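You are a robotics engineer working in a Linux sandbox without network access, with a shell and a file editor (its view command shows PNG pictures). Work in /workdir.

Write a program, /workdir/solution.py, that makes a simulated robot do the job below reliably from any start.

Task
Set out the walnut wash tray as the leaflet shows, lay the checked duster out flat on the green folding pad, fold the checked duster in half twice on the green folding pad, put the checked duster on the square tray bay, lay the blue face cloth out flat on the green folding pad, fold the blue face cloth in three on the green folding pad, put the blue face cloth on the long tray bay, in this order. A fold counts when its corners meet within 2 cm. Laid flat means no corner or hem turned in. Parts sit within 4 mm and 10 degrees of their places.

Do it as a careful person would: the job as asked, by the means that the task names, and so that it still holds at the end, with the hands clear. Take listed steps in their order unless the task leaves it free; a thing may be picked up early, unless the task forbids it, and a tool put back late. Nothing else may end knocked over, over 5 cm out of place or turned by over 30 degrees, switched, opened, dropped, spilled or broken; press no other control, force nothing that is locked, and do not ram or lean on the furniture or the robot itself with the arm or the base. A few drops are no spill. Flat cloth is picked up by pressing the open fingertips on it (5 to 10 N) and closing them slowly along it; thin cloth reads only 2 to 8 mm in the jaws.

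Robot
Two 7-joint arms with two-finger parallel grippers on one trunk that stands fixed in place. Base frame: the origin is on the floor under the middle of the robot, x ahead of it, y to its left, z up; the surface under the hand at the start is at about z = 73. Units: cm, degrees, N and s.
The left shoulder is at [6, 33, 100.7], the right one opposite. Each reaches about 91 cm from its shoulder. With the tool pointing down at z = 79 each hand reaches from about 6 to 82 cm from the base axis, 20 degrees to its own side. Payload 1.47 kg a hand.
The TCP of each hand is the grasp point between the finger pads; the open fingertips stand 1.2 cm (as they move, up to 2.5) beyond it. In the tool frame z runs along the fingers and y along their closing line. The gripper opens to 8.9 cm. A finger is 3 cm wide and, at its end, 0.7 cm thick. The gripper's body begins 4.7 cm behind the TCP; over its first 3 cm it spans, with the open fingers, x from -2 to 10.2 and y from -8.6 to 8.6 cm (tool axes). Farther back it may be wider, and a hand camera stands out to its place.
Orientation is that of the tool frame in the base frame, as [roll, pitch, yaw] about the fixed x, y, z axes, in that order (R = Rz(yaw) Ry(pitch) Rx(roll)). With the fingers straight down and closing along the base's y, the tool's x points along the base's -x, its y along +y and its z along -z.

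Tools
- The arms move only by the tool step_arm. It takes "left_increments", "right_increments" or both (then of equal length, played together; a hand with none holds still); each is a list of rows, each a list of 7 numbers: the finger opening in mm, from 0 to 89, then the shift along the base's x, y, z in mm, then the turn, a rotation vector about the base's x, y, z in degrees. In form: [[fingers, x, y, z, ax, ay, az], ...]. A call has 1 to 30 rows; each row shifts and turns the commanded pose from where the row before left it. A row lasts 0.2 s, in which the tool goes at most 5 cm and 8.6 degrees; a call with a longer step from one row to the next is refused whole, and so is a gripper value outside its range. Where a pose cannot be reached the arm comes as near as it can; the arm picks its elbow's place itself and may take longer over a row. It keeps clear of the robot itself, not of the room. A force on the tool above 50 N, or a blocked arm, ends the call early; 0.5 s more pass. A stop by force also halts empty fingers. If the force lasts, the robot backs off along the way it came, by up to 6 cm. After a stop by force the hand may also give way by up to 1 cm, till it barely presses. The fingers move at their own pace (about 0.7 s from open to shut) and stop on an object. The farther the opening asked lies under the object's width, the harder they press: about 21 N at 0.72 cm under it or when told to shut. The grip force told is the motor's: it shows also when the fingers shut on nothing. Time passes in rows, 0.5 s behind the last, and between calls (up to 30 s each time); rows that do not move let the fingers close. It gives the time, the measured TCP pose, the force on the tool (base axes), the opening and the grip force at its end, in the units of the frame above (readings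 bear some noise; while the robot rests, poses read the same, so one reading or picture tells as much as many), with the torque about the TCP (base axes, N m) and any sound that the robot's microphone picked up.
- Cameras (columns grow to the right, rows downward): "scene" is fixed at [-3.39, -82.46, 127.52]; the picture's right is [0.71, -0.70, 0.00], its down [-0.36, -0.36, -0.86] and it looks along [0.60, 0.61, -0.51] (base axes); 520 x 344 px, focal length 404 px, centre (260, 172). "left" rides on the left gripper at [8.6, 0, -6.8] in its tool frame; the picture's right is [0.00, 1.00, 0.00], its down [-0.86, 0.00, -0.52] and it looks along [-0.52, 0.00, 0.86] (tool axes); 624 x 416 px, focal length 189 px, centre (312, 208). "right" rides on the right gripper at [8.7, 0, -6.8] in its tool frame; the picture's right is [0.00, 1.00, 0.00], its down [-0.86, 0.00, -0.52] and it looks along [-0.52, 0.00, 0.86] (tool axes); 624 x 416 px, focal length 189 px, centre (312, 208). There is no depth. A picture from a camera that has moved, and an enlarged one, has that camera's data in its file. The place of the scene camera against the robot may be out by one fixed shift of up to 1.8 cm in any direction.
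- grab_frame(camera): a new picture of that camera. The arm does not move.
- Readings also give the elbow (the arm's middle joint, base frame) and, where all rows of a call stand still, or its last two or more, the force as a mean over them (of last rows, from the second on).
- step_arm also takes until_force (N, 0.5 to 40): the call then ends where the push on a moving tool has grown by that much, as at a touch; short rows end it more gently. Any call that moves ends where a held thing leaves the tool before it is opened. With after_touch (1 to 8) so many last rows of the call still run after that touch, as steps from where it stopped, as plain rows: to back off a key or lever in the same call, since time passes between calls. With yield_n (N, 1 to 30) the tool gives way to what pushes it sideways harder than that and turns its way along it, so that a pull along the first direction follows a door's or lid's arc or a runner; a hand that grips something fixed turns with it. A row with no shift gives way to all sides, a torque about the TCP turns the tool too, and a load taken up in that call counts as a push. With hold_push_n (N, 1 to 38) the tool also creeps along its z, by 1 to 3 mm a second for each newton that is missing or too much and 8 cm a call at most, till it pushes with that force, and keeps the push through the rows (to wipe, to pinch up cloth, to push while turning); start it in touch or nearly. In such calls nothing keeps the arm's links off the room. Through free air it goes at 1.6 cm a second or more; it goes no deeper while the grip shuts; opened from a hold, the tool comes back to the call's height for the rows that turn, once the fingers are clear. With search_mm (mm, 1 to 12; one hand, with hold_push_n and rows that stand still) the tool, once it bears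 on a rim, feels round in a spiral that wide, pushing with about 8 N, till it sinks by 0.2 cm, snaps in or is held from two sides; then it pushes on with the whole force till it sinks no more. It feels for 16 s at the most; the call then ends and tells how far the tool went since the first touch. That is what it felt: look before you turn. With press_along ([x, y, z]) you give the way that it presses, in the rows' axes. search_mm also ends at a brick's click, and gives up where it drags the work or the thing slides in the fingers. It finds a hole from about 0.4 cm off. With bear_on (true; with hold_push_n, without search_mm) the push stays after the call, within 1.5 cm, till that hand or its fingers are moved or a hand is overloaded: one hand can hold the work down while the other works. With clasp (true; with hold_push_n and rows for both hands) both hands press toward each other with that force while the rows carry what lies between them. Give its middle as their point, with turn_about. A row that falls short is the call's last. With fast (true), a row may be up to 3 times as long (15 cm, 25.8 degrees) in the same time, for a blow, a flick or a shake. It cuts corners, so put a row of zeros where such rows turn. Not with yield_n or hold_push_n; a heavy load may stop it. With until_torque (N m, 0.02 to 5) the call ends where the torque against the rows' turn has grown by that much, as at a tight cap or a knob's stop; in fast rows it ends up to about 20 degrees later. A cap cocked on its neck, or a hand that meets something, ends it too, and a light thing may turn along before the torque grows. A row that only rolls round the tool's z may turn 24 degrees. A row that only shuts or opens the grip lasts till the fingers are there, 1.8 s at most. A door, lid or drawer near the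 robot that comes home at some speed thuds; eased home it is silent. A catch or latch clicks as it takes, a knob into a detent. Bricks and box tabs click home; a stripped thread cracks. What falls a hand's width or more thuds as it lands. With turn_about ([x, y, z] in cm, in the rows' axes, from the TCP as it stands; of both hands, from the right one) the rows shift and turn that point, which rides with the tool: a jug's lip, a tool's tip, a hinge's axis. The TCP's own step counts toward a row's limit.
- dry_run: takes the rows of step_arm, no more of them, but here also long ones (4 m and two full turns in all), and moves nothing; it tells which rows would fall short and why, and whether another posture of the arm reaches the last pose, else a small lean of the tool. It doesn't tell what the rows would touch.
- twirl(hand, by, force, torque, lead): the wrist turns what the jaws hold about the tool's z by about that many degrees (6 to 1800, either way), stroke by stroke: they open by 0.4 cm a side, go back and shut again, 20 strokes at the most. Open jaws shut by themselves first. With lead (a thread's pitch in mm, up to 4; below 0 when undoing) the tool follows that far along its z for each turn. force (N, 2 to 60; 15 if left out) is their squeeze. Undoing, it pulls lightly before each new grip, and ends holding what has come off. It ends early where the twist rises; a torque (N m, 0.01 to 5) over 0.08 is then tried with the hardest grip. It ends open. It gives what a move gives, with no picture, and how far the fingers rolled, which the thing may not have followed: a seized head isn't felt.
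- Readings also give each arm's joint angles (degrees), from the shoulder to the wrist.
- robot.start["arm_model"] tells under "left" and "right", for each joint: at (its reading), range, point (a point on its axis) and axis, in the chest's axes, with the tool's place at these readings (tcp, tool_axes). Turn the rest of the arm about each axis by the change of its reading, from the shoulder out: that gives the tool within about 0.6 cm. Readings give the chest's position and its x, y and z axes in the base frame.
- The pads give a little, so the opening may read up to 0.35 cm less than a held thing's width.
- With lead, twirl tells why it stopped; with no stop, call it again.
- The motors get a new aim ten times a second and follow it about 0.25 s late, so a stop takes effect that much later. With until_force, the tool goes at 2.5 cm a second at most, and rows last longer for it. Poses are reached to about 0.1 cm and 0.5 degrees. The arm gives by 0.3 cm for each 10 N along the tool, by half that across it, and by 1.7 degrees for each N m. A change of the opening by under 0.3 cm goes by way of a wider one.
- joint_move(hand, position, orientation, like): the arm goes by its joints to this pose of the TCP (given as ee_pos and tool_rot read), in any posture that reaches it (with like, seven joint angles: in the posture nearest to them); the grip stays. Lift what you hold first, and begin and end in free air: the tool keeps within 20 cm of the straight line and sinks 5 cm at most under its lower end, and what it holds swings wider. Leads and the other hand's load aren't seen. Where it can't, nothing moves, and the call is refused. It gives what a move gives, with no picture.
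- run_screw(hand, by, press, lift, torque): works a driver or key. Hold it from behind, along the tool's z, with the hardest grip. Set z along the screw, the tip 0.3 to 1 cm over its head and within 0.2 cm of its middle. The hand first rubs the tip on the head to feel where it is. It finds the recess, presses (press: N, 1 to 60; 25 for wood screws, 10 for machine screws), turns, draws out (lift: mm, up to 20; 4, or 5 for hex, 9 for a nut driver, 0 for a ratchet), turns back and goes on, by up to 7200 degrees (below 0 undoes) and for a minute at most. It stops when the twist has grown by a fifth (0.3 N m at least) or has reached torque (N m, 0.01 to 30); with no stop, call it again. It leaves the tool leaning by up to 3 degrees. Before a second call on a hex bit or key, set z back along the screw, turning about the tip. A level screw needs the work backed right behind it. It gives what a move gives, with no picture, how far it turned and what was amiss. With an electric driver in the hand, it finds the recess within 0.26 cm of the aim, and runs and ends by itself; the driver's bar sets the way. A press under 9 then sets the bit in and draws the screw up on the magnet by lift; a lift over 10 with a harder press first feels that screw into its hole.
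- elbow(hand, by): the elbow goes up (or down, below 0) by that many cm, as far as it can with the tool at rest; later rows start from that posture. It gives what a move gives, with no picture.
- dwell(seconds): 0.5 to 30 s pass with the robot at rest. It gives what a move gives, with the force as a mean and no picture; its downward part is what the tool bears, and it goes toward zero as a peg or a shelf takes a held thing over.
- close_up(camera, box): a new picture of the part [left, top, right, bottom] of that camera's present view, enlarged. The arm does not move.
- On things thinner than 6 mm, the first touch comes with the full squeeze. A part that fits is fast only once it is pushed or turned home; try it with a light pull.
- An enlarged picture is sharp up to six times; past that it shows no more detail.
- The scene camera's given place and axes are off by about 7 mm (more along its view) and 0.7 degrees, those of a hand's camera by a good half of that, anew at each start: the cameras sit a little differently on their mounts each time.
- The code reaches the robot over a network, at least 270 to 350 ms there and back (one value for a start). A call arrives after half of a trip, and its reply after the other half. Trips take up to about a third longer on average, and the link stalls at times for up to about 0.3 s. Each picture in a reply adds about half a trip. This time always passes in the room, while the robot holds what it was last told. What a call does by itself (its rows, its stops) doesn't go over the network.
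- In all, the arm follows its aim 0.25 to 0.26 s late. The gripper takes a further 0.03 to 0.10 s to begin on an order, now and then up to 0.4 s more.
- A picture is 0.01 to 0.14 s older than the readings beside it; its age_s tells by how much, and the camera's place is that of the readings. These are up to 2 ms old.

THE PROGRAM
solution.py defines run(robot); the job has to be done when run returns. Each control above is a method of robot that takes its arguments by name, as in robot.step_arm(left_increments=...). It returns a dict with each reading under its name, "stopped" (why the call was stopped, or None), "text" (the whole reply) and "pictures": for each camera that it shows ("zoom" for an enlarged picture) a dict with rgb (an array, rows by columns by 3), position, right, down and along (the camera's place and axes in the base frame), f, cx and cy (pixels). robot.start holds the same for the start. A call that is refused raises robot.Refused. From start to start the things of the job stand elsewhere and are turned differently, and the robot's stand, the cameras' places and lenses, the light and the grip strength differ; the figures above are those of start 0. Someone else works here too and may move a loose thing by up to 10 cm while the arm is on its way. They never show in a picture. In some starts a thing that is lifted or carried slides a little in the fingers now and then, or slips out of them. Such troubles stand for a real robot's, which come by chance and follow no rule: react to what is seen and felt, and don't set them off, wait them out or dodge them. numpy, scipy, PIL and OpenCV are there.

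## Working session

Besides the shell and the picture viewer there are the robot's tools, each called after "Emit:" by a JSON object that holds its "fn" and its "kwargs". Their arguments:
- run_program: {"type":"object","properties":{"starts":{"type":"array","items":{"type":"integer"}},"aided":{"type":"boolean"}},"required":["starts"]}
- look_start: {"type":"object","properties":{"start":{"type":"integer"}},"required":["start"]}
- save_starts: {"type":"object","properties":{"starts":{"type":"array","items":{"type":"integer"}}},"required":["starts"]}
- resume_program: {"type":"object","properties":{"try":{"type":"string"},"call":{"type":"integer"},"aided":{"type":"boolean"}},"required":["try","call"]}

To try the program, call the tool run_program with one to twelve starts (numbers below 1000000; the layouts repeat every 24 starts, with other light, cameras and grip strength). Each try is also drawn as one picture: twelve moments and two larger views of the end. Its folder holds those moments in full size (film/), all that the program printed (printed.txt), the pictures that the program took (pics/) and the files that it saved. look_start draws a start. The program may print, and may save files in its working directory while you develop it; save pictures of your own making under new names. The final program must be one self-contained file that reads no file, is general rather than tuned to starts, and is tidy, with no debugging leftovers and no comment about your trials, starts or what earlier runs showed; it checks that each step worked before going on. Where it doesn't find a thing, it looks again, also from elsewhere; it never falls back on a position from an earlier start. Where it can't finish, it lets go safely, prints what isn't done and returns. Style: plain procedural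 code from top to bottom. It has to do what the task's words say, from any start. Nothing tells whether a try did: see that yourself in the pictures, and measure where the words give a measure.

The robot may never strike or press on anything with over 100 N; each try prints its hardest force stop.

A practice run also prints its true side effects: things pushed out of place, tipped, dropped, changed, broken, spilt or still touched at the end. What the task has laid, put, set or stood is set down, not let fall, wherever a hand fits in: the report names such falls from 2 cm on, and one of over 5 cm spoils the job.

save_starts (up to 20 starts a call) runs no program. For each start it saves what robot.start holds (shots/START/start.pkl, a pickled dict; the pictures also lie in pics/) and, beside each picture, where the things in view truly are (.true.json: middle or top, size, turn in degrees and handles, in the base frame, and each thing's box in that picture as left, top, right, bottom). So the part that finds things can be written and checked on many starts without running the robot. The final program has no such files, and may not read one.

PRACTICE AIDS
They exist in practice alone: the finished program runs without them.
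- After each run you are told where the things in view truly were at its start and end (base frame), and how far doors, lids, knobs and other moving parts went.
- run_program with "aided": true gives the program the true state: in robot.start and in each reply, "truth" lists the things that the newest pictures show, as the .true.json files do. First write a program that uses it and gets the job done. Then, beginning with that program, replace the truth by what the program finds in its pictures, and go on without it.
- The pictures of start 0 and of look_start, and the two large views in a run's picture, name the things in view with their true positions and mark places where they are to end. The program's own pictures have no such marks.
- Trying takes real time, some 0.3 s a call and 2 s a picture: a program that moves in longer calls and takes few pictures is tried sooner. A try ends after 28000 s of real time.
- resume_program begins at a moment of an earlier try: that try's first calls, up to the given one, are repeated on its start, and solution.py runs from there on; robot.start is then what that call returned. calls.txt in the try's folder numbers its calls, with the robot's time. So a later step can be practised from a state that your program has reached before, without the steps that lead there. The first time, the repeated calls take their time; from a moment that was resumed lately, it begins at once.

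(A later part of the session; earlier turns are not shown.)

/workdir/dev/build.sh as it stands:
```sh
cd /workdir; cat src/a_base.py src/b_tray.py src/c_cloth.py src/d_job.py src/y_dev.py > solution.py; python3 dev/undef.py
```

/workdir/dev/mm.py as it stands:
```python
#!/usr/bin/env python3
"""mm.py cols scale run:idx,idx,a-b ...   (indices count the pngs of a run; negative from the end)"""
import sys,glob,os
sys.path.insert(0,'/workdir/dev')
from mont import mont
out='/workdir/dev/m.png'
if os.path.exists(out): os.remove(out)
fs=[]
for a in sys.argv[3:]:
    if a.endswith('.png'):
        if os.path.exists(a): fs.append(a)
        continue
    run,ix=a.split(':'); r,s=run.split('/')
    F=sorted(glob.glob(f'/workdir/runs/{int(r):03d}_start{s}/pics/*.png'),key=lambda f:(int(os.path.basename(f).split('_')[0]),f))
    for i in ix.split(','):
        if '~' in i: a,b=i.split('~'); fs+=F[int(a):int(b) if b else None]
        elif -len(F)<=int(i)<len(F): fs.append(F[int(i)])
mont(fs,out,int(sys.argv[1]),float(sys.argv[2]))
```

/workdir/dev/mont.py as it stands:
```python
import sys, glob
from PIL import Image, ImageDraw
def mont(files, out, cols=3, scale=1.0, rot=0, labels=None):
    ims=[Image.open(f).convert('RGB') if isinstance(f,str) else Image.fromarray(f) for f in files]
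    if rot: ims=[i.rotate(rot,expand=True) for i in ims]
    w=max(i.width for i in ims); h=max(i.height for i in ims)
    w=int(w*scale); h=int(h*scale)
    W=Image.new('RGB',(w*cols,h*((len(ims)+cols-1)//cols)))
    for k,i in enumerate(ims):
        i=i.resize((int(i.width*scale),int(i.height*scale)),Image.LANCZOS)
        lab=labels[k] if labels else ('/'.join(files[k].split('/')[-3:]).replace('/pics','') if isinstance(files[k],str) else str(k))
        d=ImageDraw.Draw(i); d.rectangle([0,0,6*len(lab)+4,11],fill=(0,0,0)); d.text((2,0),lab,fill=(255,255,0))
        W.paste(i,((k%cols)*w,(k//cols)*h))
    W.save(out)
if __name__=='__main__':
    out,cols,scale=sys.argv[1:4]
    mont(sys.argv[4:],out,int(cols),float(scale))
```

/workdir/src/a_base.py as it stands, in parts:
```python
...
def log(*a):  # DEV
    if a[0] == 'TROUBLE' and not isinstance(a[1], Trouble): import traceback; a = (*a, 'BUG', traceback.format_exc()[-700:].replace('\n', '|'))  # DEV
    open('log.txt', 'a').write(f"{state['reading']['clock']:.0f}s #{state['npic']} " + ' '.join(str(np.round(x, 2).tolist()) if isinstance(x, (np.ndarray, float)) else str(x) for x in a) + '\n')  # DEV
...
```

Emit:
{"fn": "run_program", "kwargs": {"starts": [24,48,3,17,20,6,9,12,13,4,7,10]}}

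```text
start 24: the program ran to its end; ended at 633 s after 242 calls; force stops 0; side effects: none; picture: runs/029_start24/film.png
truly, at the start (base frame, cm): white soap dish middle [74.2, -0.9, 74.2], turned -75.0 degrees; lilac guest soap middle [70.5, 12.4, 74.2], turned 88.0 degrees; teal tooth mug middle [73.8, -13.5, 77.2], turned -121.0 degrees; green shampoo bottle middle [72.5, -29.0, 76.6], turned -93.0 degrees; orange shower gel bottle middle [74.1, -38.0, 76.6], turned 12.0 degrees; pink lotion bottle middle [71.8, -22.5, 76.6], turned 65.0 degrees; checked duster middle [43.1, 19.0, 74.8]; green folding pad top [50.5, -11.5, 73.3], turned 90.0 degrees; square tray bay top [44.3, -41.2, 73.6], turned 90.0 degrees; blue face cloth middle [63.1, 24.0, 75.3]; long tray bay top [50.5, -56.6, 73.6], turned 90.0 degrees; walnut wash tray middle [50.5, -47.5, 73.9], turned -90.0 degrees
truly, at the end (base frame, cm): white soap dish middle [74.2, -0.9, 74.2], turned -75.0 degrees; lilac guest soap middle [70.5, 12.4, 74.2], turned 88.0 degrees; teal tooth mug middle [73.8, -13.5, 77.2], turned -121.0 degrees; green shampoo bottle middle [72.5, -29.0, 76.6], turned -93.0 degrees; orange shower gel bottle middle [74.1, -38.0, 76.6], turned 12.0 degrees; pink lotion bottle middle [71.8, -22.5, 76.6], turned 65.0 degrees; checked duster middle [43.1, 19.0, 74.8]; green folding pad top [50.5, -11.5, 73.3], turned 90.0 degrees; square tray bay top [41.4, -38.1, 73.6], turned 89.0 degrees; blue face cloth middle [46.2, -52.3, 74.2]; long tray bay top [47.5, -53.5, 73.6], turned 89.0 degrees; walnut wash tray middle [47.6, -44.4, 73.9], turned -91.0 degrees

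start 48: the program ran to its end; ended at 729 s after 275 calls; force stops 0; side effects: none; picture: runs/029_start48/film.png
truly, at the start (base frame, cm): white soap dish middle [74.2, -0.9, 74.2], turned -75.0 degrees; lilac guest soap middle [70.5, 12.4, 74.2], turned 88.0 degrees; teal tooth mug middle [73.8, -13.5, 77.2], turned -121.0 degrees; green shampoo bottle middle [72.5, -29.0, 76.6], turned -93.0 degrees; orange shower gel bottle middle [74.1, -38.0, 76.6], turned 12.0 degrees; pink lotion bottle middle [71.8, -22.5, 76.6], turned 65.0 degrees; checked duster middle [43.1, 19.0, 74.8]; green folding pad top [50.5, -11.5, 73.3], turned 90.0 degrees; square tray bay top [44.3, -41.2, 73.6], turned 90.0 degrees; blue face cloth middle [63.1, 24.0, 75.3]; long tray bay top [50.5, -56.6, 73.6], turned 90.0 degrees; walnut wash tray middle [50.5, -47.5, 73.9], turned -90.0 degrees
truly, at the end (base frame, cm): white soap dish middle [74.2, -0.9, 74.2], turned -75.0 degrees; lilac guest soap middle [70.5, 12.4, 74.2], turned 88.0 degrees; teal tooth mug middle [73.8, -13.5, 77.2], turned -121.0 degrees; green shampoo bottle middle [72.5, -29.0, 76.6], turned -93.0 degrees; orange shower gel bottle middle [74.1, -38.0, 76.6], turned 12.0 degrees; pink lotion bottle middle [71.8, -22.5, 76.6], turned 65.0 degrees; checked duster middle [43.1, 19.0, 74.8]; green folding pad top [50.5, -11.5, 73.3], turned 90.0 degrees; square tray bay top [41.4, -38.1, 73.6], turned 89.0 degrees; blue face cloth middle [52.1, -54.5, 74.6]; long tray bay top [47.4, -53.6, 73.6], turned 89.0 degrees; walnut wash tray middle [47.6, -44.5, 73.9], turned -91.0 degrees

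start 3: the program ran to its end; ended at 458 s after 170 calls; force stops 1, the hardest at 53 N; side effects: none; picture: runs/029_start3/film.png
truly, at the start (base frame, cm): white soap dish middle [71.1, -2.7, 74.2], turned -87.0 degrees; lilac guest soap middle [70.3, 11.3, 74.2], turned 56.0 degrees; teal tooth mug middle [68.9, -14.0, 77.2], turned -161.0 degrees; green shampoo bottle middle [69.6, -42.3, 76.6], turned -92.0 degrees; orange shower gel bottle middle [70.7, -26.9, 76.6], turned 104.0 degrees; pink lotion bottle middle [75.4, -37.0, 76.6], turned -172.0 degrees; checked duster middle [35.9, 15.7, 75.4]; green folding pad top [45.5, -6.5, 73.3], turned 90.0 degrees; square tray bay top [39.3, -36.2, 73.6], turned 90.0 degrees; blue face cloth middle [58.1, 25.9, 75.0]; long tray bay top [45.5, -51.6, 73.6], turned 90.0 degrees; walnut wash tray middle [45.5, -42.5, 73.9], turned -90.0 degrees
truly, at the end (base frame, cm): white soap dish middle [71.1, -2.7, 74.2], turned -87.0 degrees; lilac guest soap middle [70.3, 11.3, 74.2], turned 56.0 degrees; teal tooth mug middle [68.9, -14.0, 77.2], turned -161.0 degrees; green shampoo bottle middle [69.6, -42.3, 76.6], turned -92.0 degrees; orange shower gel bottle middle [70.7, -26.9, 76.6], turned 104.0 degrees; pink lotion bottle middle [75.4, -37.0, 76.6], turned -172.0 degrees; checked duster middle [35.8, 15.7, 75.3]; green folding pad top [45.5, -6.5, 73.3], turned 90.0 degrees; square tray bay top [39.3, -36.2, 73.6], turned 90.0 degrees; blue face cloth middle [41.6, -2.2, 73.8]; long tray bay top [45.5, -51.6, 73.6], turned 90.0 degrees; walnut wash tray middle [45.5, -42.5, 73.9], turned -90.0 degrees

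start 17: the program ran to its end; ended at 626 s after 234 calls; force stops 0; side effects: none; picture: runs/029_start17/film.png
truly, at the start (base frame, cm): white soap dish middle [69.6, -1.7, 74.2], turned 0.0 degrees; lilac guest soap middle [71.6, 7.9, 74.2], turned -128.0 degrees; teal tooth mug middle [69.8, -14.4, 77.2], turned -2.0 degrees; green shampoo bottle middle [68.1, -32.2, 76.6], turned 118.0 degrees; orange shower gel bottle middle [70.5, -22.8, 76.6], turned -29.0 degrees; pink lotion bottle middle [69.5, -41.0, 76.6], turned 132.0 degrees; checked duster middle [38.2, 17.5, 75.0]; green folding pad top [45.5, -6.5, 73.3], turned 90.0 degrees; square tray bay top [39.3, -36.2, 73.6], turned 90.0 degrees; blue face cloth middle [61.2, 28.8, 74.7]; long tray bay top [45.5, -51.6, 73.6], turned 90.0 degrees; walnut wash tray middle [45.5, -42.5, 73.9], turned -90.0 degrees
truly, at the end (base frame, cm): white soap dish middle [69.6, -1.7, 74.2], turned 0.0 degrees; lilac guest soap middle [71.6, 7.9, 74.2], turned -128.0 degrees; teal tooth mug middle [69.8, -14.4, 77.2], turned -2.0 degrees; green shampoo bottle middle [68.1, -32.2, 76.6], turned 118.0 degrees; orange shower gel bottle middle [70.5, -22.8, 76.6], turned -29.0 degrees; pink lotion bottle middle [69.5, -41.0, 76.6], turned 132.0 degrees; checked duster middle [43.6, 9.9, 73.9]; green folding pad top [45.5, -6.5, 73.3], turned 90.0 degrees; square tray bay top [39.3, -36.2, 73.6], turned 90.0 degrees; blue face cloth middle [45.7, -50.0, 74.1]; long tray bay top [45.5, -51.6, 73.6], turned 90.0 degrees; walnut wash tray middle [45.5, -42.5, 73.9], turned -90.0 degrees

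start 20: the program ran to its end; ended at 689 s after 258 calls; force stops 0; side effects: none; picture: runs/029_start20/film.png
truly, at the start (base frame, cm): white soap dish middle [71.6, -3.2, 74.2], turned -62.0 degrees; lilac guest soap middle [67.7, -26.6, 74.2], turned 172.0 degrees; teal tooth mug middle [67.6, -35.3, 77.2], turned -9.0 degrees; green shampoo bottle middle [75.0, -21.9, 76.6], turned 76.0 degrees; orange shower gel bottle middle [76.7, -36.9, 76.6], turned 15.0 degrees; pink lotion bottle middle [71.8, -15.3, 76.6], turned -51.0 degrees; checked duster middle [35.0, 21.5, 75.1]; green folding pad top [45.5, -6.5, 73.3], turned 90.0 degrees; square tray bay top [39.3, -36.2, 73.6], turned 90.0 degrees; blue face cloth middle [58.4, 18.7, 74.9]; long tray bay top [45.5, -51.6, 73.6], turned 90.0 degrees; walnut wash tray middle [45.5, -42.5, 73.9], turned -90.0 degrees
truly, at the end (base frame, cm): white soap dish middle [71.6, -3.2, 74.2], turned -62.0 degrees; lilac guest soap middle [67.7, -26.6, 74.2], turned 172.0 degrees; teal tooth mug middle [67.6, -35.3, 77.2], turned -9.0 degrees; green shampoo bottle middle [75.0, -21.9, 76.6], turned 76.0 degrees; orange shower gel bottle middle [76.7, -36.9, 76.6], turned 15.0 degrees; pink lotion bottle middle [71.8, -15.3, 76.6], turned -51.0 degrees; checked duster middle [35.0, 21.5, 75.1]; green folding pad top [45.5, -6.5, 73.3], turned 90.0 degrees; square tray bay top [39.3, -36.2, 73.6], turned 90.0 degrees; blue face cloth middle [47.2, -50.4, 74.2]; long tray bay top [45.5, -51.6, 73.6], turned 90.0 degrees; walnut wash tray middle [45.5, -42.5, 73.9], turned -90.0 degrees

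start 6: the program ran to its end; ended at 646 s after 240 calls; force stops 0; side effects: none; picture: runs/029_start6/film.png
truly, at the start (base frame, cm): white soap dish middle [64.3, -10.0, 74.2], turned 43.0 degrees; lilac guest soap middle [64.3, 14.9, 74.2], turned 59.0 degrees; teal tooth mug middle [70.3, -34.8, 77.2], turned 148.0 degrees; green shampoo bottle middle [59.6, -46.0, 76.6], turned 169.0 degrees; orange shower gel bottle middle [62.0, -34.5, 76.6], turned -148.0 degrees; pink lotion bottle middle [63.5, -25.3, 76.6], turned -48.0 degrees; checked duster middle [28.4, 24.2, 75.0]; green folding pad top [40.5, -6.5, 73.3], turned 90.0 degrees; square tray bay top [34.3, -36.2, 73.6], turned 90.0 degrees; blue face cloth middle [51.2, 27.5, 75.4]; long tray bay top [40.5, -51.6, 73.6], turned 90.0 degrees; walnut wash tray middle [40.5, -42.5, 73.9], turned -90.0 degrees
truly, at the end (base frame, cm): white soap dish middle [64.3, -10.0, 74.2], turned 43.0 degrees; lilac guest soap middle [64.3, 14.9, 74.2], turned 59.0 degrees; teal tooth mug middle [70.3, -34.8, 77.2], turned 148.0 degrees; green shampoo bottle middle [59.6, -46.0, 76.6], turned 169.0 degrees; orange shower gel bottle middle [62.0, -34.5, 76.6], turned -148.0 degrees; pink lotion bottle middle [63.5, -25.3, 76.6], turned -48.0 degrees; checked duster middle [28.4, 24.2, 75.0]; green folding pad top [40.5, -6.5, 73.3], turned 90.0 degrees; square tray bay top [34.2, -36.1, 73.6], turned 90.0 degrees; blue face cloth middle [39.4, -51.8, 74.2]; long tray bay top [40.4, -51.6, 73.6], turned 90.0 degrees; walnut wash tray middle [40.4, -42.5, 73.9], turned -90.0 degrees

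start 9: the program ran to its end; ended at 630 s after 238 calls; force stops 0; side effects: none; picture: runs/029_start9/film.png
truly, at the start (base frame, cm): white soap dish middle [64.0, -3.2, 74.2], turned -88.0 degrees; lilac guest soap middle [65.4, 14.7, 74.2], turned -119.0 degrees; teal tooth mug middle [64.0, -14.0, 77.2], turned -90.0 degrees; green shampoo bottle middle [64.8, -28.9, 76.6], turned 1.0 degrees; orange shower gel bottle middle [60.8, -21.3, 76.6], turned -75.0 degrees; pink lotion bottle middle [65.4, -41.3, 76.6], turned 48.0 degrees; checked duster middle [34.4, 17.6, 74.7]; green folding pad top [40.5, -6.5, 73.3], turned 90.0 degrees; square tray bay top [34.3, -36.2, 73.6], turned 90.0 degrees; blue face cloth middle [53.5, 23.2, 75.2]; long tray bay top [40.5, -51.6, 73.6], turned 90.0 degrees; walnut wash tray middle [40.5, -42.5, 73.9], turned -90.0 degrees; wash tray leaflet middle [82.4, -9.2, 86.3], turned -93.0 degrees
truly, at the end (base frame, cm): white soap dish middle [64.0, -3.2, 74.2], turned -88.0 degrees; lilac guest soap middle [65.4, 14.7, 74.2], turned -119.0 degrees; teal tooth mug middle [64.0, -14.0, 77.2], turned -90.0 degrees; green shampoo bottle middle [64.8, -28.9, 76.6], turned 1.0 degrees; orange shower gel bottle middle [60.8, -21.3, 76.6], turned -75.0 degrees; pink lotion bottle middle [65.4, -41.3, 76.6], turned 48.0 degrees; checked duster middle [34.4, 17.6, 74.7]; green folding pad top [40.5, -6.5, 73.3], turned 90.0 degrees; square tray bay top [34.2, -36.1, 73.6], turned 90.0 degrees; blue face cloth middle [40.1, -51.8, 74.2]; long tray bay top [40.4, -51.5, 73.6], turned 90.0 degrees; walnut wash tray middle [40.4, -42.4, 73.9], turned -90.0 degrees

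start 12: the program ran to its end; ended at 613 s after 233 calls; force stops 0; side effects: none; picture: runs/029_start12/film.png
truly, at the start (base frame, cm): white soap dish middle [76.2, 3.2, 74.2], turned -67.0 degrees; lilac guest soap middle [76.2, 17.0, 74.2], turned 43.0 degrees; teal tooth mug middle [77.1, -10.6, 77.2], turned 40.0 degrees; green shampoo bottle middle [73.1, -41.7, 76.6], turned 14.0 degrees; orange shower gel bottle middle [75.4, -25.6, 76.6], turned -162.0 degrees; pink lotion bottle middle [70.1, -5.6, 76.6], turned 92.0 degrees; checked duster middle [36.3, 26.4, 74.4]; green folding pad top [50.5, -1.5, 73.3], turned 90.0 degrees; square tray bay top [44.3, -31.2, 73.6], turned 90.0 degrees; blue face cloth middle [60.4, 28.7, 75.2]; long tray bay top [50.5, -46.6, 73.6], turned 90.0 degrees; walnut wash tray middle [50.5, -37.5, 73.9], turned -90.0 degrees; wash tray leaflet middle [92.9, -5.0, 86.3], turned -90.0 degrees
truly, at the end (base frame, cm): white soap dish middle [76.2, 3.2, 74.2], turned -67.0 degrees; lilac guest soap middle [76.2, 17.0, 74.2], turned 43.0 degrees; teal tooth mug middle [77.1, -10.6, 77.2], turned 40.0 degrees; green shampoo bottle middle [73.1, -41.7, 76.6], turned 14.0 degrees; orange shower gel bottle middle [75.4, -25.6, 76.6], turned -162.0 degrees; pink lotion bottle middle [70.3, -5.6, 76.6], turned 91.0 degrees; checked duster middle [36.3, 26.4, 74.4]; green folding pad top [50.5, -1.5, 73.3], turned 90.0 degrees; square tray bay top [44.3, -31.2, 73.6], turned 90.0 degrees; blue face cloth middle [49.7, -47.5, 74.3]; long tray bay top [50.5, -46.6, 73.6], turned 90.0 degrees; walnut wash tray middle [50.5, -37.5, 73.9], turned -90.0 degrees

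start 13: the program ran to its end; ended at 722 s after 265 calls; force stops 0; side effects: none; picture: runs/029_start13/film.png
truly, at the start (base frame, cm): white soap dish middle [76.6, 3.3, 74.2], turned -87.0 degrees; lilac guest soap middle [81.2, 22.6, 74.2], turned 16.0 degrees; teal tooth mug middle [73.5, -8.8, 77.2], turned -159.0 degrees; green shampoo bottle middle [70.9, -20.0, 76.6], turned 19.0 degrees; orange shower gel bottle middle [72.8, -41.6, 76.6], turned -152.0 degrees; pink lotion bottle middle [75.5, -27.1, 76.6], turned -10.0 degrees; checked duster middle [36.3, 26.9, 74.6]; green folding pad top [50.5, -1.5, 73.3], turned 90.0 degrees; square tray bay top [44.3, -31.2, 73.6], turned 90.0 degrees; blue face cloth middle [63.4, 23.8, 74.9]; long tray bay top [50.5, -46.6, 73.6], turned 90.0 degrees; walnut wash tray middle [50.5, -37.5, 73.9], turned -90.0 degrees
truly, at the end (base frame, cm): white soap dish middle [76.6, 3.3, 74.2], turned -87.0 degrees; lilac guest soap middle [81.2, 22.6, 74.2], turned 16.0 degrees; teal tooth mug middle [73.5, -8.8, 77.2], turned -159.0 degrees; green shampoo bottle middle [70.9, -20.0, 76.6], turned 19.0 degrees; orange shower gel bottle middle [72.8, -41.6, 76.6], turned -152.0 degrees; pink lotion bottle middle [75.5, -27.1, 76.6], turned -10.0 degrees; checked duster middle [36.3, 26.9, 74.6]; green folding pad top [50.5, -1.5, 73.3], turned 90.0 degrees; square tray bay top [44.3, -31.2, 73.6], turned 90.0 degrees; blue face cloth middle [50.7, -47.2, 74.3]; long tray bay top [50.5, -46.6, 73.6], turned 90.0 degrees; walnut wash tray middle [50.5, -37.5, 73.9], turned -90.0 degrees

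start 4: the program ran to its end; ended at 537 s after 200 calls; force stops 0; side effects: none; picture: runs/029_start4/film.png
truly, at the start (base frame, cm): white soap dish middle [68.6, 9.7, 74.2], turned 95.0 degrees; lilac guest soap middle [70.3, -6.7, 74.2], turned 148.0 degrees; teal tooth mug middle [71.3, -29.8, 77.2], turned 175.0 degrees; green shampoo bottle middle [67.8, -20.2, 76.6], turned -129.0 degrees; orange shower gel bottle middle [67.0, -39.1, 76.6], turned -18.0 degrees; pink lotion bottle middle [73.1, 1.2, 76.6], turned 86.0 degrees; checked duster middle [40.0, 30.1, 75.2]; green folding pad top [45.5, -1.5, 73.3], turned 90.0 degrees; square tray bay top [39.3, -31.2, 73.6], turned 90.0 degrees; blue face cloth middle [65.7, 31.2, 74.9]; long tray bay top [45.5, -46.6, 73.6], turned 90.0 degrees; walnut wash tray middle [45.5, -37.5, 73.9], turned -90.0 degrees
truly, at the end (base frame, cm): white soap dish middle [68.6, 9.7, 74.2], turned 95.0 degrees; lilac guest soap middle [70.3, -6.7, 74.2], turned 148.0 degrees; teal tooth mug middle [71.3, -29.8, 77.2], turned 175.0 degrees; green shampoo bottle middle [67.8, -20.2, 76.6], turned -129.0 degrees; orange shower gel bottle middle [67.0, -39.1, 76.6], turned -18.0 degrees; pink lotion bottle middle [73.1, 1.2, 76.6], turned 86.0 degrees; checked duster middle [40.0, 30.1, 75.2]; green folding pad top [45.5, -1.5, 73.3], turned 90.0 degrees; square tray bay top [39.3, -31.2, 73.6], turned 90.0 degrees; blue face cloth middle [44.8, -46.4, 74.2]; long tray bay top [45.5, -46.6, 73.6], turned 90.0 degrees; walnut wash tray middle [45.5, -37.5, 73.9], turned -90.0 degrees

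start 7: the program ran to its end; ended at 512 s after 205 calls; force stops 0; side effects: none; picture: runs/029_start7/film.png
truly, at the start (base frame, cm): white soap dish middle [70.5, 9.1, 74.2], turned 20.0 degrees; lilac guest soap middle [72.4, 22.7, 74.2], turned -38.0 degrees; teal tooth mug middle [72.5, -7.2, 77.2], turned -80.0 degrees; green shampoo bottle middle [67.2, -22.6, 76.6], turned -173.0 degrees; orange shower gel bottle middle [70.0, -39.1, 76.6], turned -28.0 degrees; pink lotion bottle middle [66.6, -16.7, 76.6], turned 102.0 degrees; checked duster middle [37.4, 34.1, 74.8]; green folding pad top [45.5, 3.5, 73.3], turned 90.0 degrees; square tray bay top [39.3, -26.2, 73.6], turned 90.0 degrees; blue face cloth middle [57.0, 33.1, 75.1]; long tray bay top [45.5, -41.6, 73.6], turned 90.0 degrees; walnut wash tray middle [45.5, -32.5, 73.9], turned -90.0 degrees
truly, at the end (base frame, cm): white soap dish middle [70.5, 9.1, 74.2], turned 20.0 degrees; lilac guest soap middle [72.4, 22.7, 74.2], turned -38.0 degrees; teal tooth mug middle [72.5, -7.2, 77.2], turned -80.0 degrees; green shampoo bottle middle [67.2, -22.6, 76.6], turned -173.0 degrees; orange shower gel bottle middle [70.0, -39.1, 76.6], turned -28.0 degrees; pink lotion bottle middle [66.6, -16.7, 76.6], turned 102.0 degrees; checked duster middle [37.4, 34.1, 74.8]; green folding pad top [45.5, 3.5, 73.3], turned 90.0 degrees; square tray bay top [39.3, -26.2, 73.6], turned 90.0 degrees; blue face cloth middle [51.9, 3.5, 74.7]; long tray bay top [45.5, -41.6, 73.6], turned 90.0 degrees; walnut wash tray middle [45.5, -32.5, 73.9], turned -90.0 degrees

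start 10: the program ran to its end; ended at 324 s after 116 calls; force stops 1, the hardest at 52 N; side effects: none; picture: runs/029_start10/film.png
truly, at the start (base frame, cm): white soap dish middle [69.2, 15.5, 74.2], turned -91.0 degrees; lilac guest soap middle [68.0, 28.4, 74.2], turned -153.0 degrees; teal tooth mug middle [68.7, 5.6, 77.2], turned -169.0 degrees; green shampoo bottle middle [65.4, -18.7, 76.6], turned -118.0 degrees; orange shower gel bottle middle [67.2, -8.0, 76.6], turned 25.0 degrees; pink lotion bottle middle [71.5, -22.2, 76.6], turned 118.0 degrees; checked duster middle [33.9, 35.1, 75.4]; green folding pad top [45.5, 8.5, 73.3], turned 90.0 degrees; square tray bay top [39.3, -21.2, 73.6], turned 90.0 degrees; blue face cloth middle [57.3, 44.7, 75.0]; long tray bay top [45.5, -36.6, 73.6], turned 90.0 degrees; walnut wash tray middle [45.5, -27.5, 73.9], turned -90.0 degrees; wash tray leaflet middle [85.9, 3.7, 86.3], turned -88.0 degrees
truly, at the end (base frame, cm): white soap dish middle [69.2, 15.5, 74.2], turned -91.0 degrees; lilac guest soap middle [68.0, 28.4, 74.2], turned -153.0 degrees; teal tooth mug middle [68.7, 5.6, 77.2], turned -169.0 degrees; green shampoo bottle middle [65.4, -18.7, 76.6], turned -118.0 degrees; orange shower gel bottle middle [67.2, -8.0, 76.6], turned 25.0 degrees; pink lotion bottle middle [71.5, -22.2, 76.6], turned 118.0 degrees; checked duster middle [33.9, 35.1, 75.3]; green folding pad top [45.5, 8.5, 73.3], turned 90.0 degrees; square tray bay top [39.3, -21.2, 73.6], turned 90.0 degrees; blue face cloth middle [41.2, 3.9, 73.9]; long tray bay top [45.5, -36.6, 73.6], turned 90.0 degrees; walnut wash tray middle [45.5, -27.5, 73.9], turned -90.0 degrees
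```

```bash
cd /workdir; sh dev/build.sh; cat > dev/sl.py <<'E'
import re,glob,sys
run=int(sys.argv[1])
for f in sorted(glob.glob(f'/workdir/runs/{run:03d}_start*/log.txt'),key=lambda f:int(re.search(r'start(\d+)',f).group(1))):
    s=re.search(r'start(\d+)',f).group(1); last=None; print('==',s)
    for l in open(f):
        m=re.match(r'(\d+)s #(\d+) (.*)',l)
        if not m: continue
        t,n,x=m.groups()
        if x.startswith('LOOK'):
            a=re.search(r'area (\d+) sides (\[.*?\]) gaps (\[.*?\])',x); last=f"{a.group(1)}{a.group(2).replace(', ',' ')}g{max(eval(a.group(3)))}#{int(n)-1}"
        elif x.startswith('FOLDED'): print('   ',t,'folded',last)
        elif x.startswith('SLING'): print('   ',x,end=' ')
        elif x.startswith('RAW'): print('raw',last,end=' ')
        elif x.startswith('PUT'): print('->',last,x[4:])
        elif x.startswith('TROUBLE'): print('   !',t,n,x[8:90])
        elif x.startswith('MISS') : print('M',end=' ')
        elif x.startswith('[lifted]'): print(re.findall(r' w([\d.]+)',x),end=' ')
E
python3 dev/sl.py 29
```

```text
undefined set()
unused ['peek'] dups []
== 3
    428 folded 209[25.4 8.3 24.8 8.3]g0.6#33
    SLING pad 0    ! 441 35 stopped in row 21 (left hand): the force on the tool passed its limit at 53 N (the
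== 4
   ! 109 16 the cloth is not in the jaws
    317 folded 227[24.9 9.6 24.9 8.6]g0.4#30
    SLING pad 25 ['0.68', '0.56'] raw 207[23.0 9.3 21.8 9.8]g2.2#34 -> 217[8.4 26.5 10.6 22.3]g2.3#36 1.39
    SLING bay 0 ['0.43', '0.44'] raw 190[8.5 22.0 9.6 20.8]g2.2#42 -> 210[7.2 25.8 11.3 22.0]g1.6#44 2.09 0.31 [-0.91, -9.04]
== 6
    332 folded 211[26.3 7.7 25.5 8.5]g0.3#30
    SLING pad 0 ['0.5', '0.71'] raw 198[9.7 26.6 7.8 21.7]g1.9#34 -> 223[8.7 26.7 8.7 25.4]g1.2#36 -0.13
    SLING pad 25 ['0.42', '1.16'] raw 206[23.6 9.7 20.9 9.3]g1.6#40 -> 222[8.3 26.0 10.8 22.8]g1.6#42 1.59
    SLING bay 0 ['0.61', '0.46'] raw 190[8.7 23.9 9.1 20.2]g2.4#48 -> 211[9.8 24.7 8.8 22.3]g2.7#50 1.4 -0.18 [-1.09, -9.31]
== 7
    342 folded 223[25.5 9.2 25.0 8.5]g0.2#32
    SLING pad 0 ['0.53', '0.49'] raw 206[8.5 24.4 9.1 24.6]g1.6#36 -> 214[9.3 27.8 8.8 23.9]g2.7#38 1.4
    SLING bay 25 ['0.65', '1.05']    ! 484 43 the left hand did not get there 14 + sag, slack), 'step': 2.5} for part in (0.3, 0
== 9
    217 folded 209[26.8 8.8 25.9 7.2]g0.9#24
    SLING pad 25 ['0.45', '0.5'] raw 183[7.6 24.2 7.7 23.4]g0.8#28 -> 214[7.9 26.7 8.5 24.9]g1.1#30 -0.2
    SLING pad 0 ['0.49', '0.5'] raw 186[8.8 23.3 7.0 23.6]g0.9#34 -> 204[8.1 24.3 8.6 24.7]g0.8#36 -0.47
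    SLING pad 25 ['0.66', '0.48'] raw 199[24.8 9.1 22.4 8.1]g1.1#40 -> 211[9.4 24.1 7.7 24.5]g1.4#42 0.19
    SLING bay 0 ['0.56', '0.45'] raw 193[24.8 9.5 24.0 7.0]g1.7#48 -> 200[24.5 9.0 25.1 7.5]g1.0#50 -0.16 -0.86 [-0.25, -9.59]
== 10
    290 folded 211[26.2 8.4 26.3 7.9]g0.6#27
    SLING pad 0    ! 304 29 stopped in row 22 (left hand): the force on the tool passed its limit at 52 N (the
== 12
    291 folded 218[26.4 7.5 26.1 9.1]g0.3#31
    SLING pad 0 ['0.69', '1.03'] raw 212[24.1 10.1 23.8 7.7]g1.0#35 -> 231[8.9 24.5 10.1 25.3]g0.9#37 0.87
    SLING pad 25 ['0.47', '0.63'] raw 205[9.3 23.6 10.3 20.7]g1.6#41 -> 234[9.6 24.2 10.2 24.6]g2.0#43 1.02
    SLING bay 0 ['0.47', '0.7'] raw 198[9.0 23.9 10.9 19.4]g2.5#49 -> 222[8.6 22.3 10.7 24.2]g1.4#51 1.46 0.5 [-0.81, -10.01]
== 13
    298 folded 210[8.3 25.7 8.5 24.8]g0.7#26
    SLING pad 0 ['0.9', '0.62'] raw 195[8.7 25.2 8.9 21.5]g2.0#30 -> 210[8.8 25.0 8.6 24.1]g1.2#32 -0.14
    SLING pad 25 ['0.88', '0.49'] raw 187[23.2 8.2 20.6 9.6]g2.5#36 -> 210[25.6 8.3 23.5 9.6]g1.8#38 0.52
    SLING pad 0 ['0.47', '0.45'] raw 194[10.5 24.3 9.0 19.4]g3.7#42 -> 223[9.8 24.3 9.3 24.4]g2.1#44 0.83
    SLING bay 25 ['0.38', '0.47'] raw 196[9.8 20.6 9.2 21.1]g1.9#50 -> 207[9.6 22.3 9.1 23.2]g1.6#52 0.43 0.03 [0.27, -9.71]
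== 17
    406 folded 216[25.6 7.9 24.8 9.3]g0.3#35
    SLING pad 0 ['0.61', '0.41'] raw 195[10.0 22.5 7.6 22.3]g0.8#39 -> 238[10.5 24.3 8.9 26.0]g0.8#41 1.32
    SLING bay 25 ['0.48', '0.5'] raw 206[10.0 22.6 8.5 22.0]g0.8#47 -> 216[24.5 8.1 23.0 10.2]g1.3#49 1.01 0.46 [0.35, -7.71]
== 20
    273 folded 203[25.6 8.0 24.7 8.2]g0.4#28
    SLING pad 25 ['0.52', '0.66'] raw 189[8.7 24.8 8.4 21.3]g1.6#32 -> 202[8.0 24.6 8.7 24.2]g1.2#34 -0.12
    SLING pad 0 ['0.66', '0.7'] raw 190[8.7 24.6 8.7 20.8]g1.4#38 -> 201[8.5 24.5 8.4 23.8]g1.3#40 -0.02
    SLING pad 25 ['0.37', '1.02'] raw 195[9.3 22.2 9.4 20.8]g2.5#44 -> 206[9.5 23.5 8.6 23.0]g1.6#46 0.34
    SLING bay 0 ['1.36', '0.5'] raw 186[10.6 23.9 8.6 19.0]g3.1#52 -> 200[10.4 23.2 7.3 23.2]g1.8#54 1.22 0.44 [2.24, -7.77]
== 24
    312 folded 203[7.8 26.0 7.9 25.9]g0.5#29
    SLING pad 0 ['0.66', '0.52'] raw 200[25.6 8.2 23.0 8.7]g1.3#33 -> 220[9.3 27.1 8.6 24.0]g1.2#35 0.08
    SLING pad 25 ['0.83', '0.37'] raw 218[24.8 8.4 23.4 9.9]g1.2#39 -> 222[9.4 27.8 9.7 22.9]g2.2#41 0.9
    SLING bay 0 ['0.59', '0.41'] raw 223[27.8 7.6 22.5 11.4]g2.7#50 -> 216[11.0 26.2 7.0 23.1]g1.8#52 1.82 0.49 [-1.2, -7.75]
== 48
    289 folded 214[9.0 24.7 8.2 25.7]g0.5#31
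    SLING pad 0 ['0.66', '0.99'] raw 198[9.8 22.0 8.0 23.7]g1.9#35 -> 230[9.8 24.0 9.2 25.1]g1.4#37 0.55
    SLING pad 25 ['0.97', '0.58'] raw 209[9.8 22.7 9.4 21.6]g1.9#41 -> 207[10.0 24.9 8.1 22.5]g2.0#43 0.77
    SLING pad 0 ['0.44', '1.06'] raw 196[20.7 12.1 21.2 8.0]g3.7#47 -> 245[20.6 13.1 26.0 9.6]g3.0#49 3.94
    SLING bay 25 ['0.5', '0.35'] raw 231[20.7 13.5 21.5 8.6]g2.0#58 -> 223[21.1 12.4 20.9 8.8]g0.6#60 3.16 2.54 [4.27, -9.73]
```

```bash
cd /workdir && python3 dev/mm.py 4 0.62 29/6:31~38,30 29/7:33~40,32 29/13:27~34,26
```

```text
(no output)
```

View /workdir/dev/m.png

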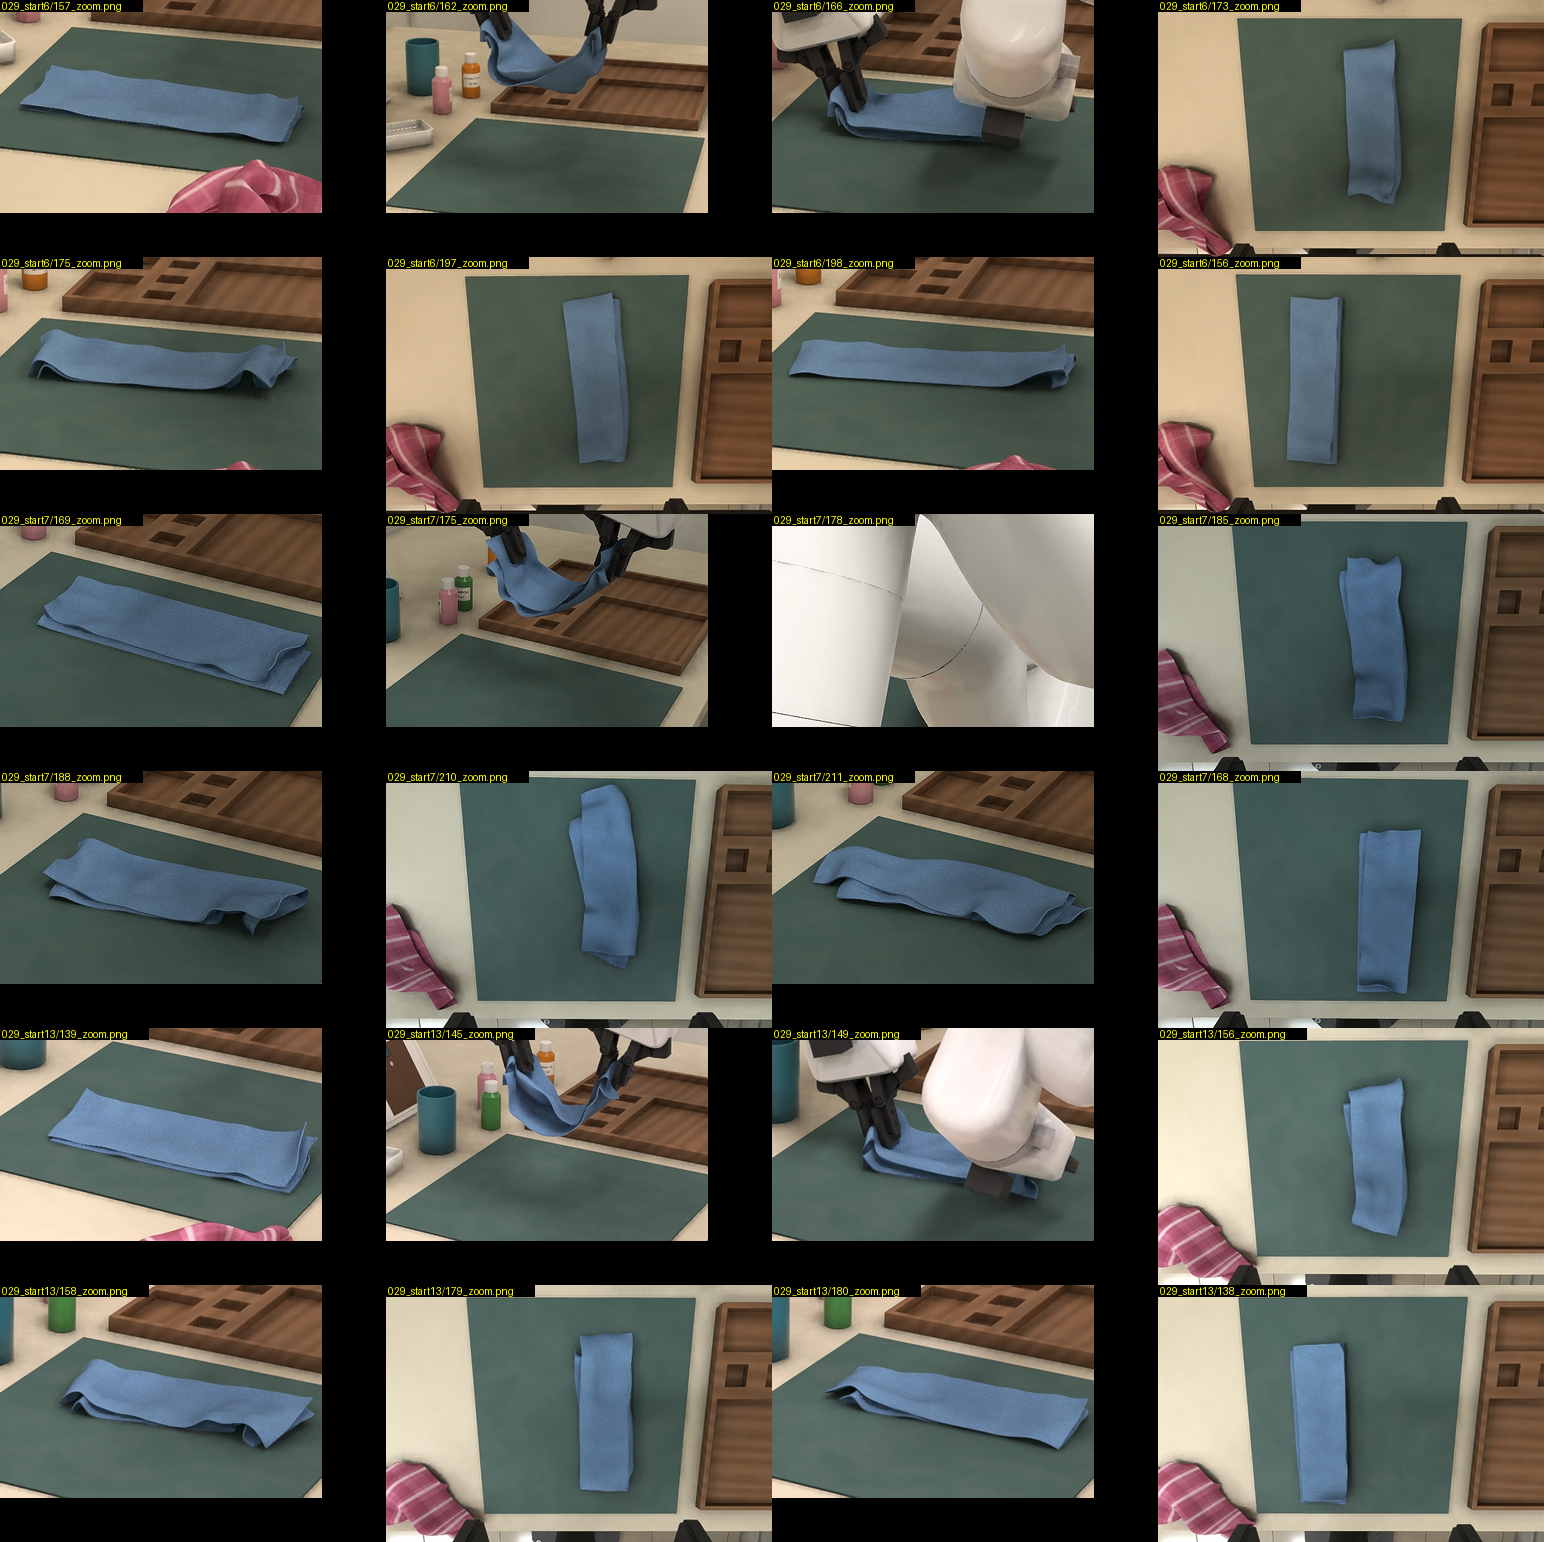

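```bash
cd /workdir && python3 dev/mm.py 3 1.0 29/9:26,27,29 29/12:33,34,36 29/17:37,38,40 29/24:31,32,34
```

```text
(no output)
```

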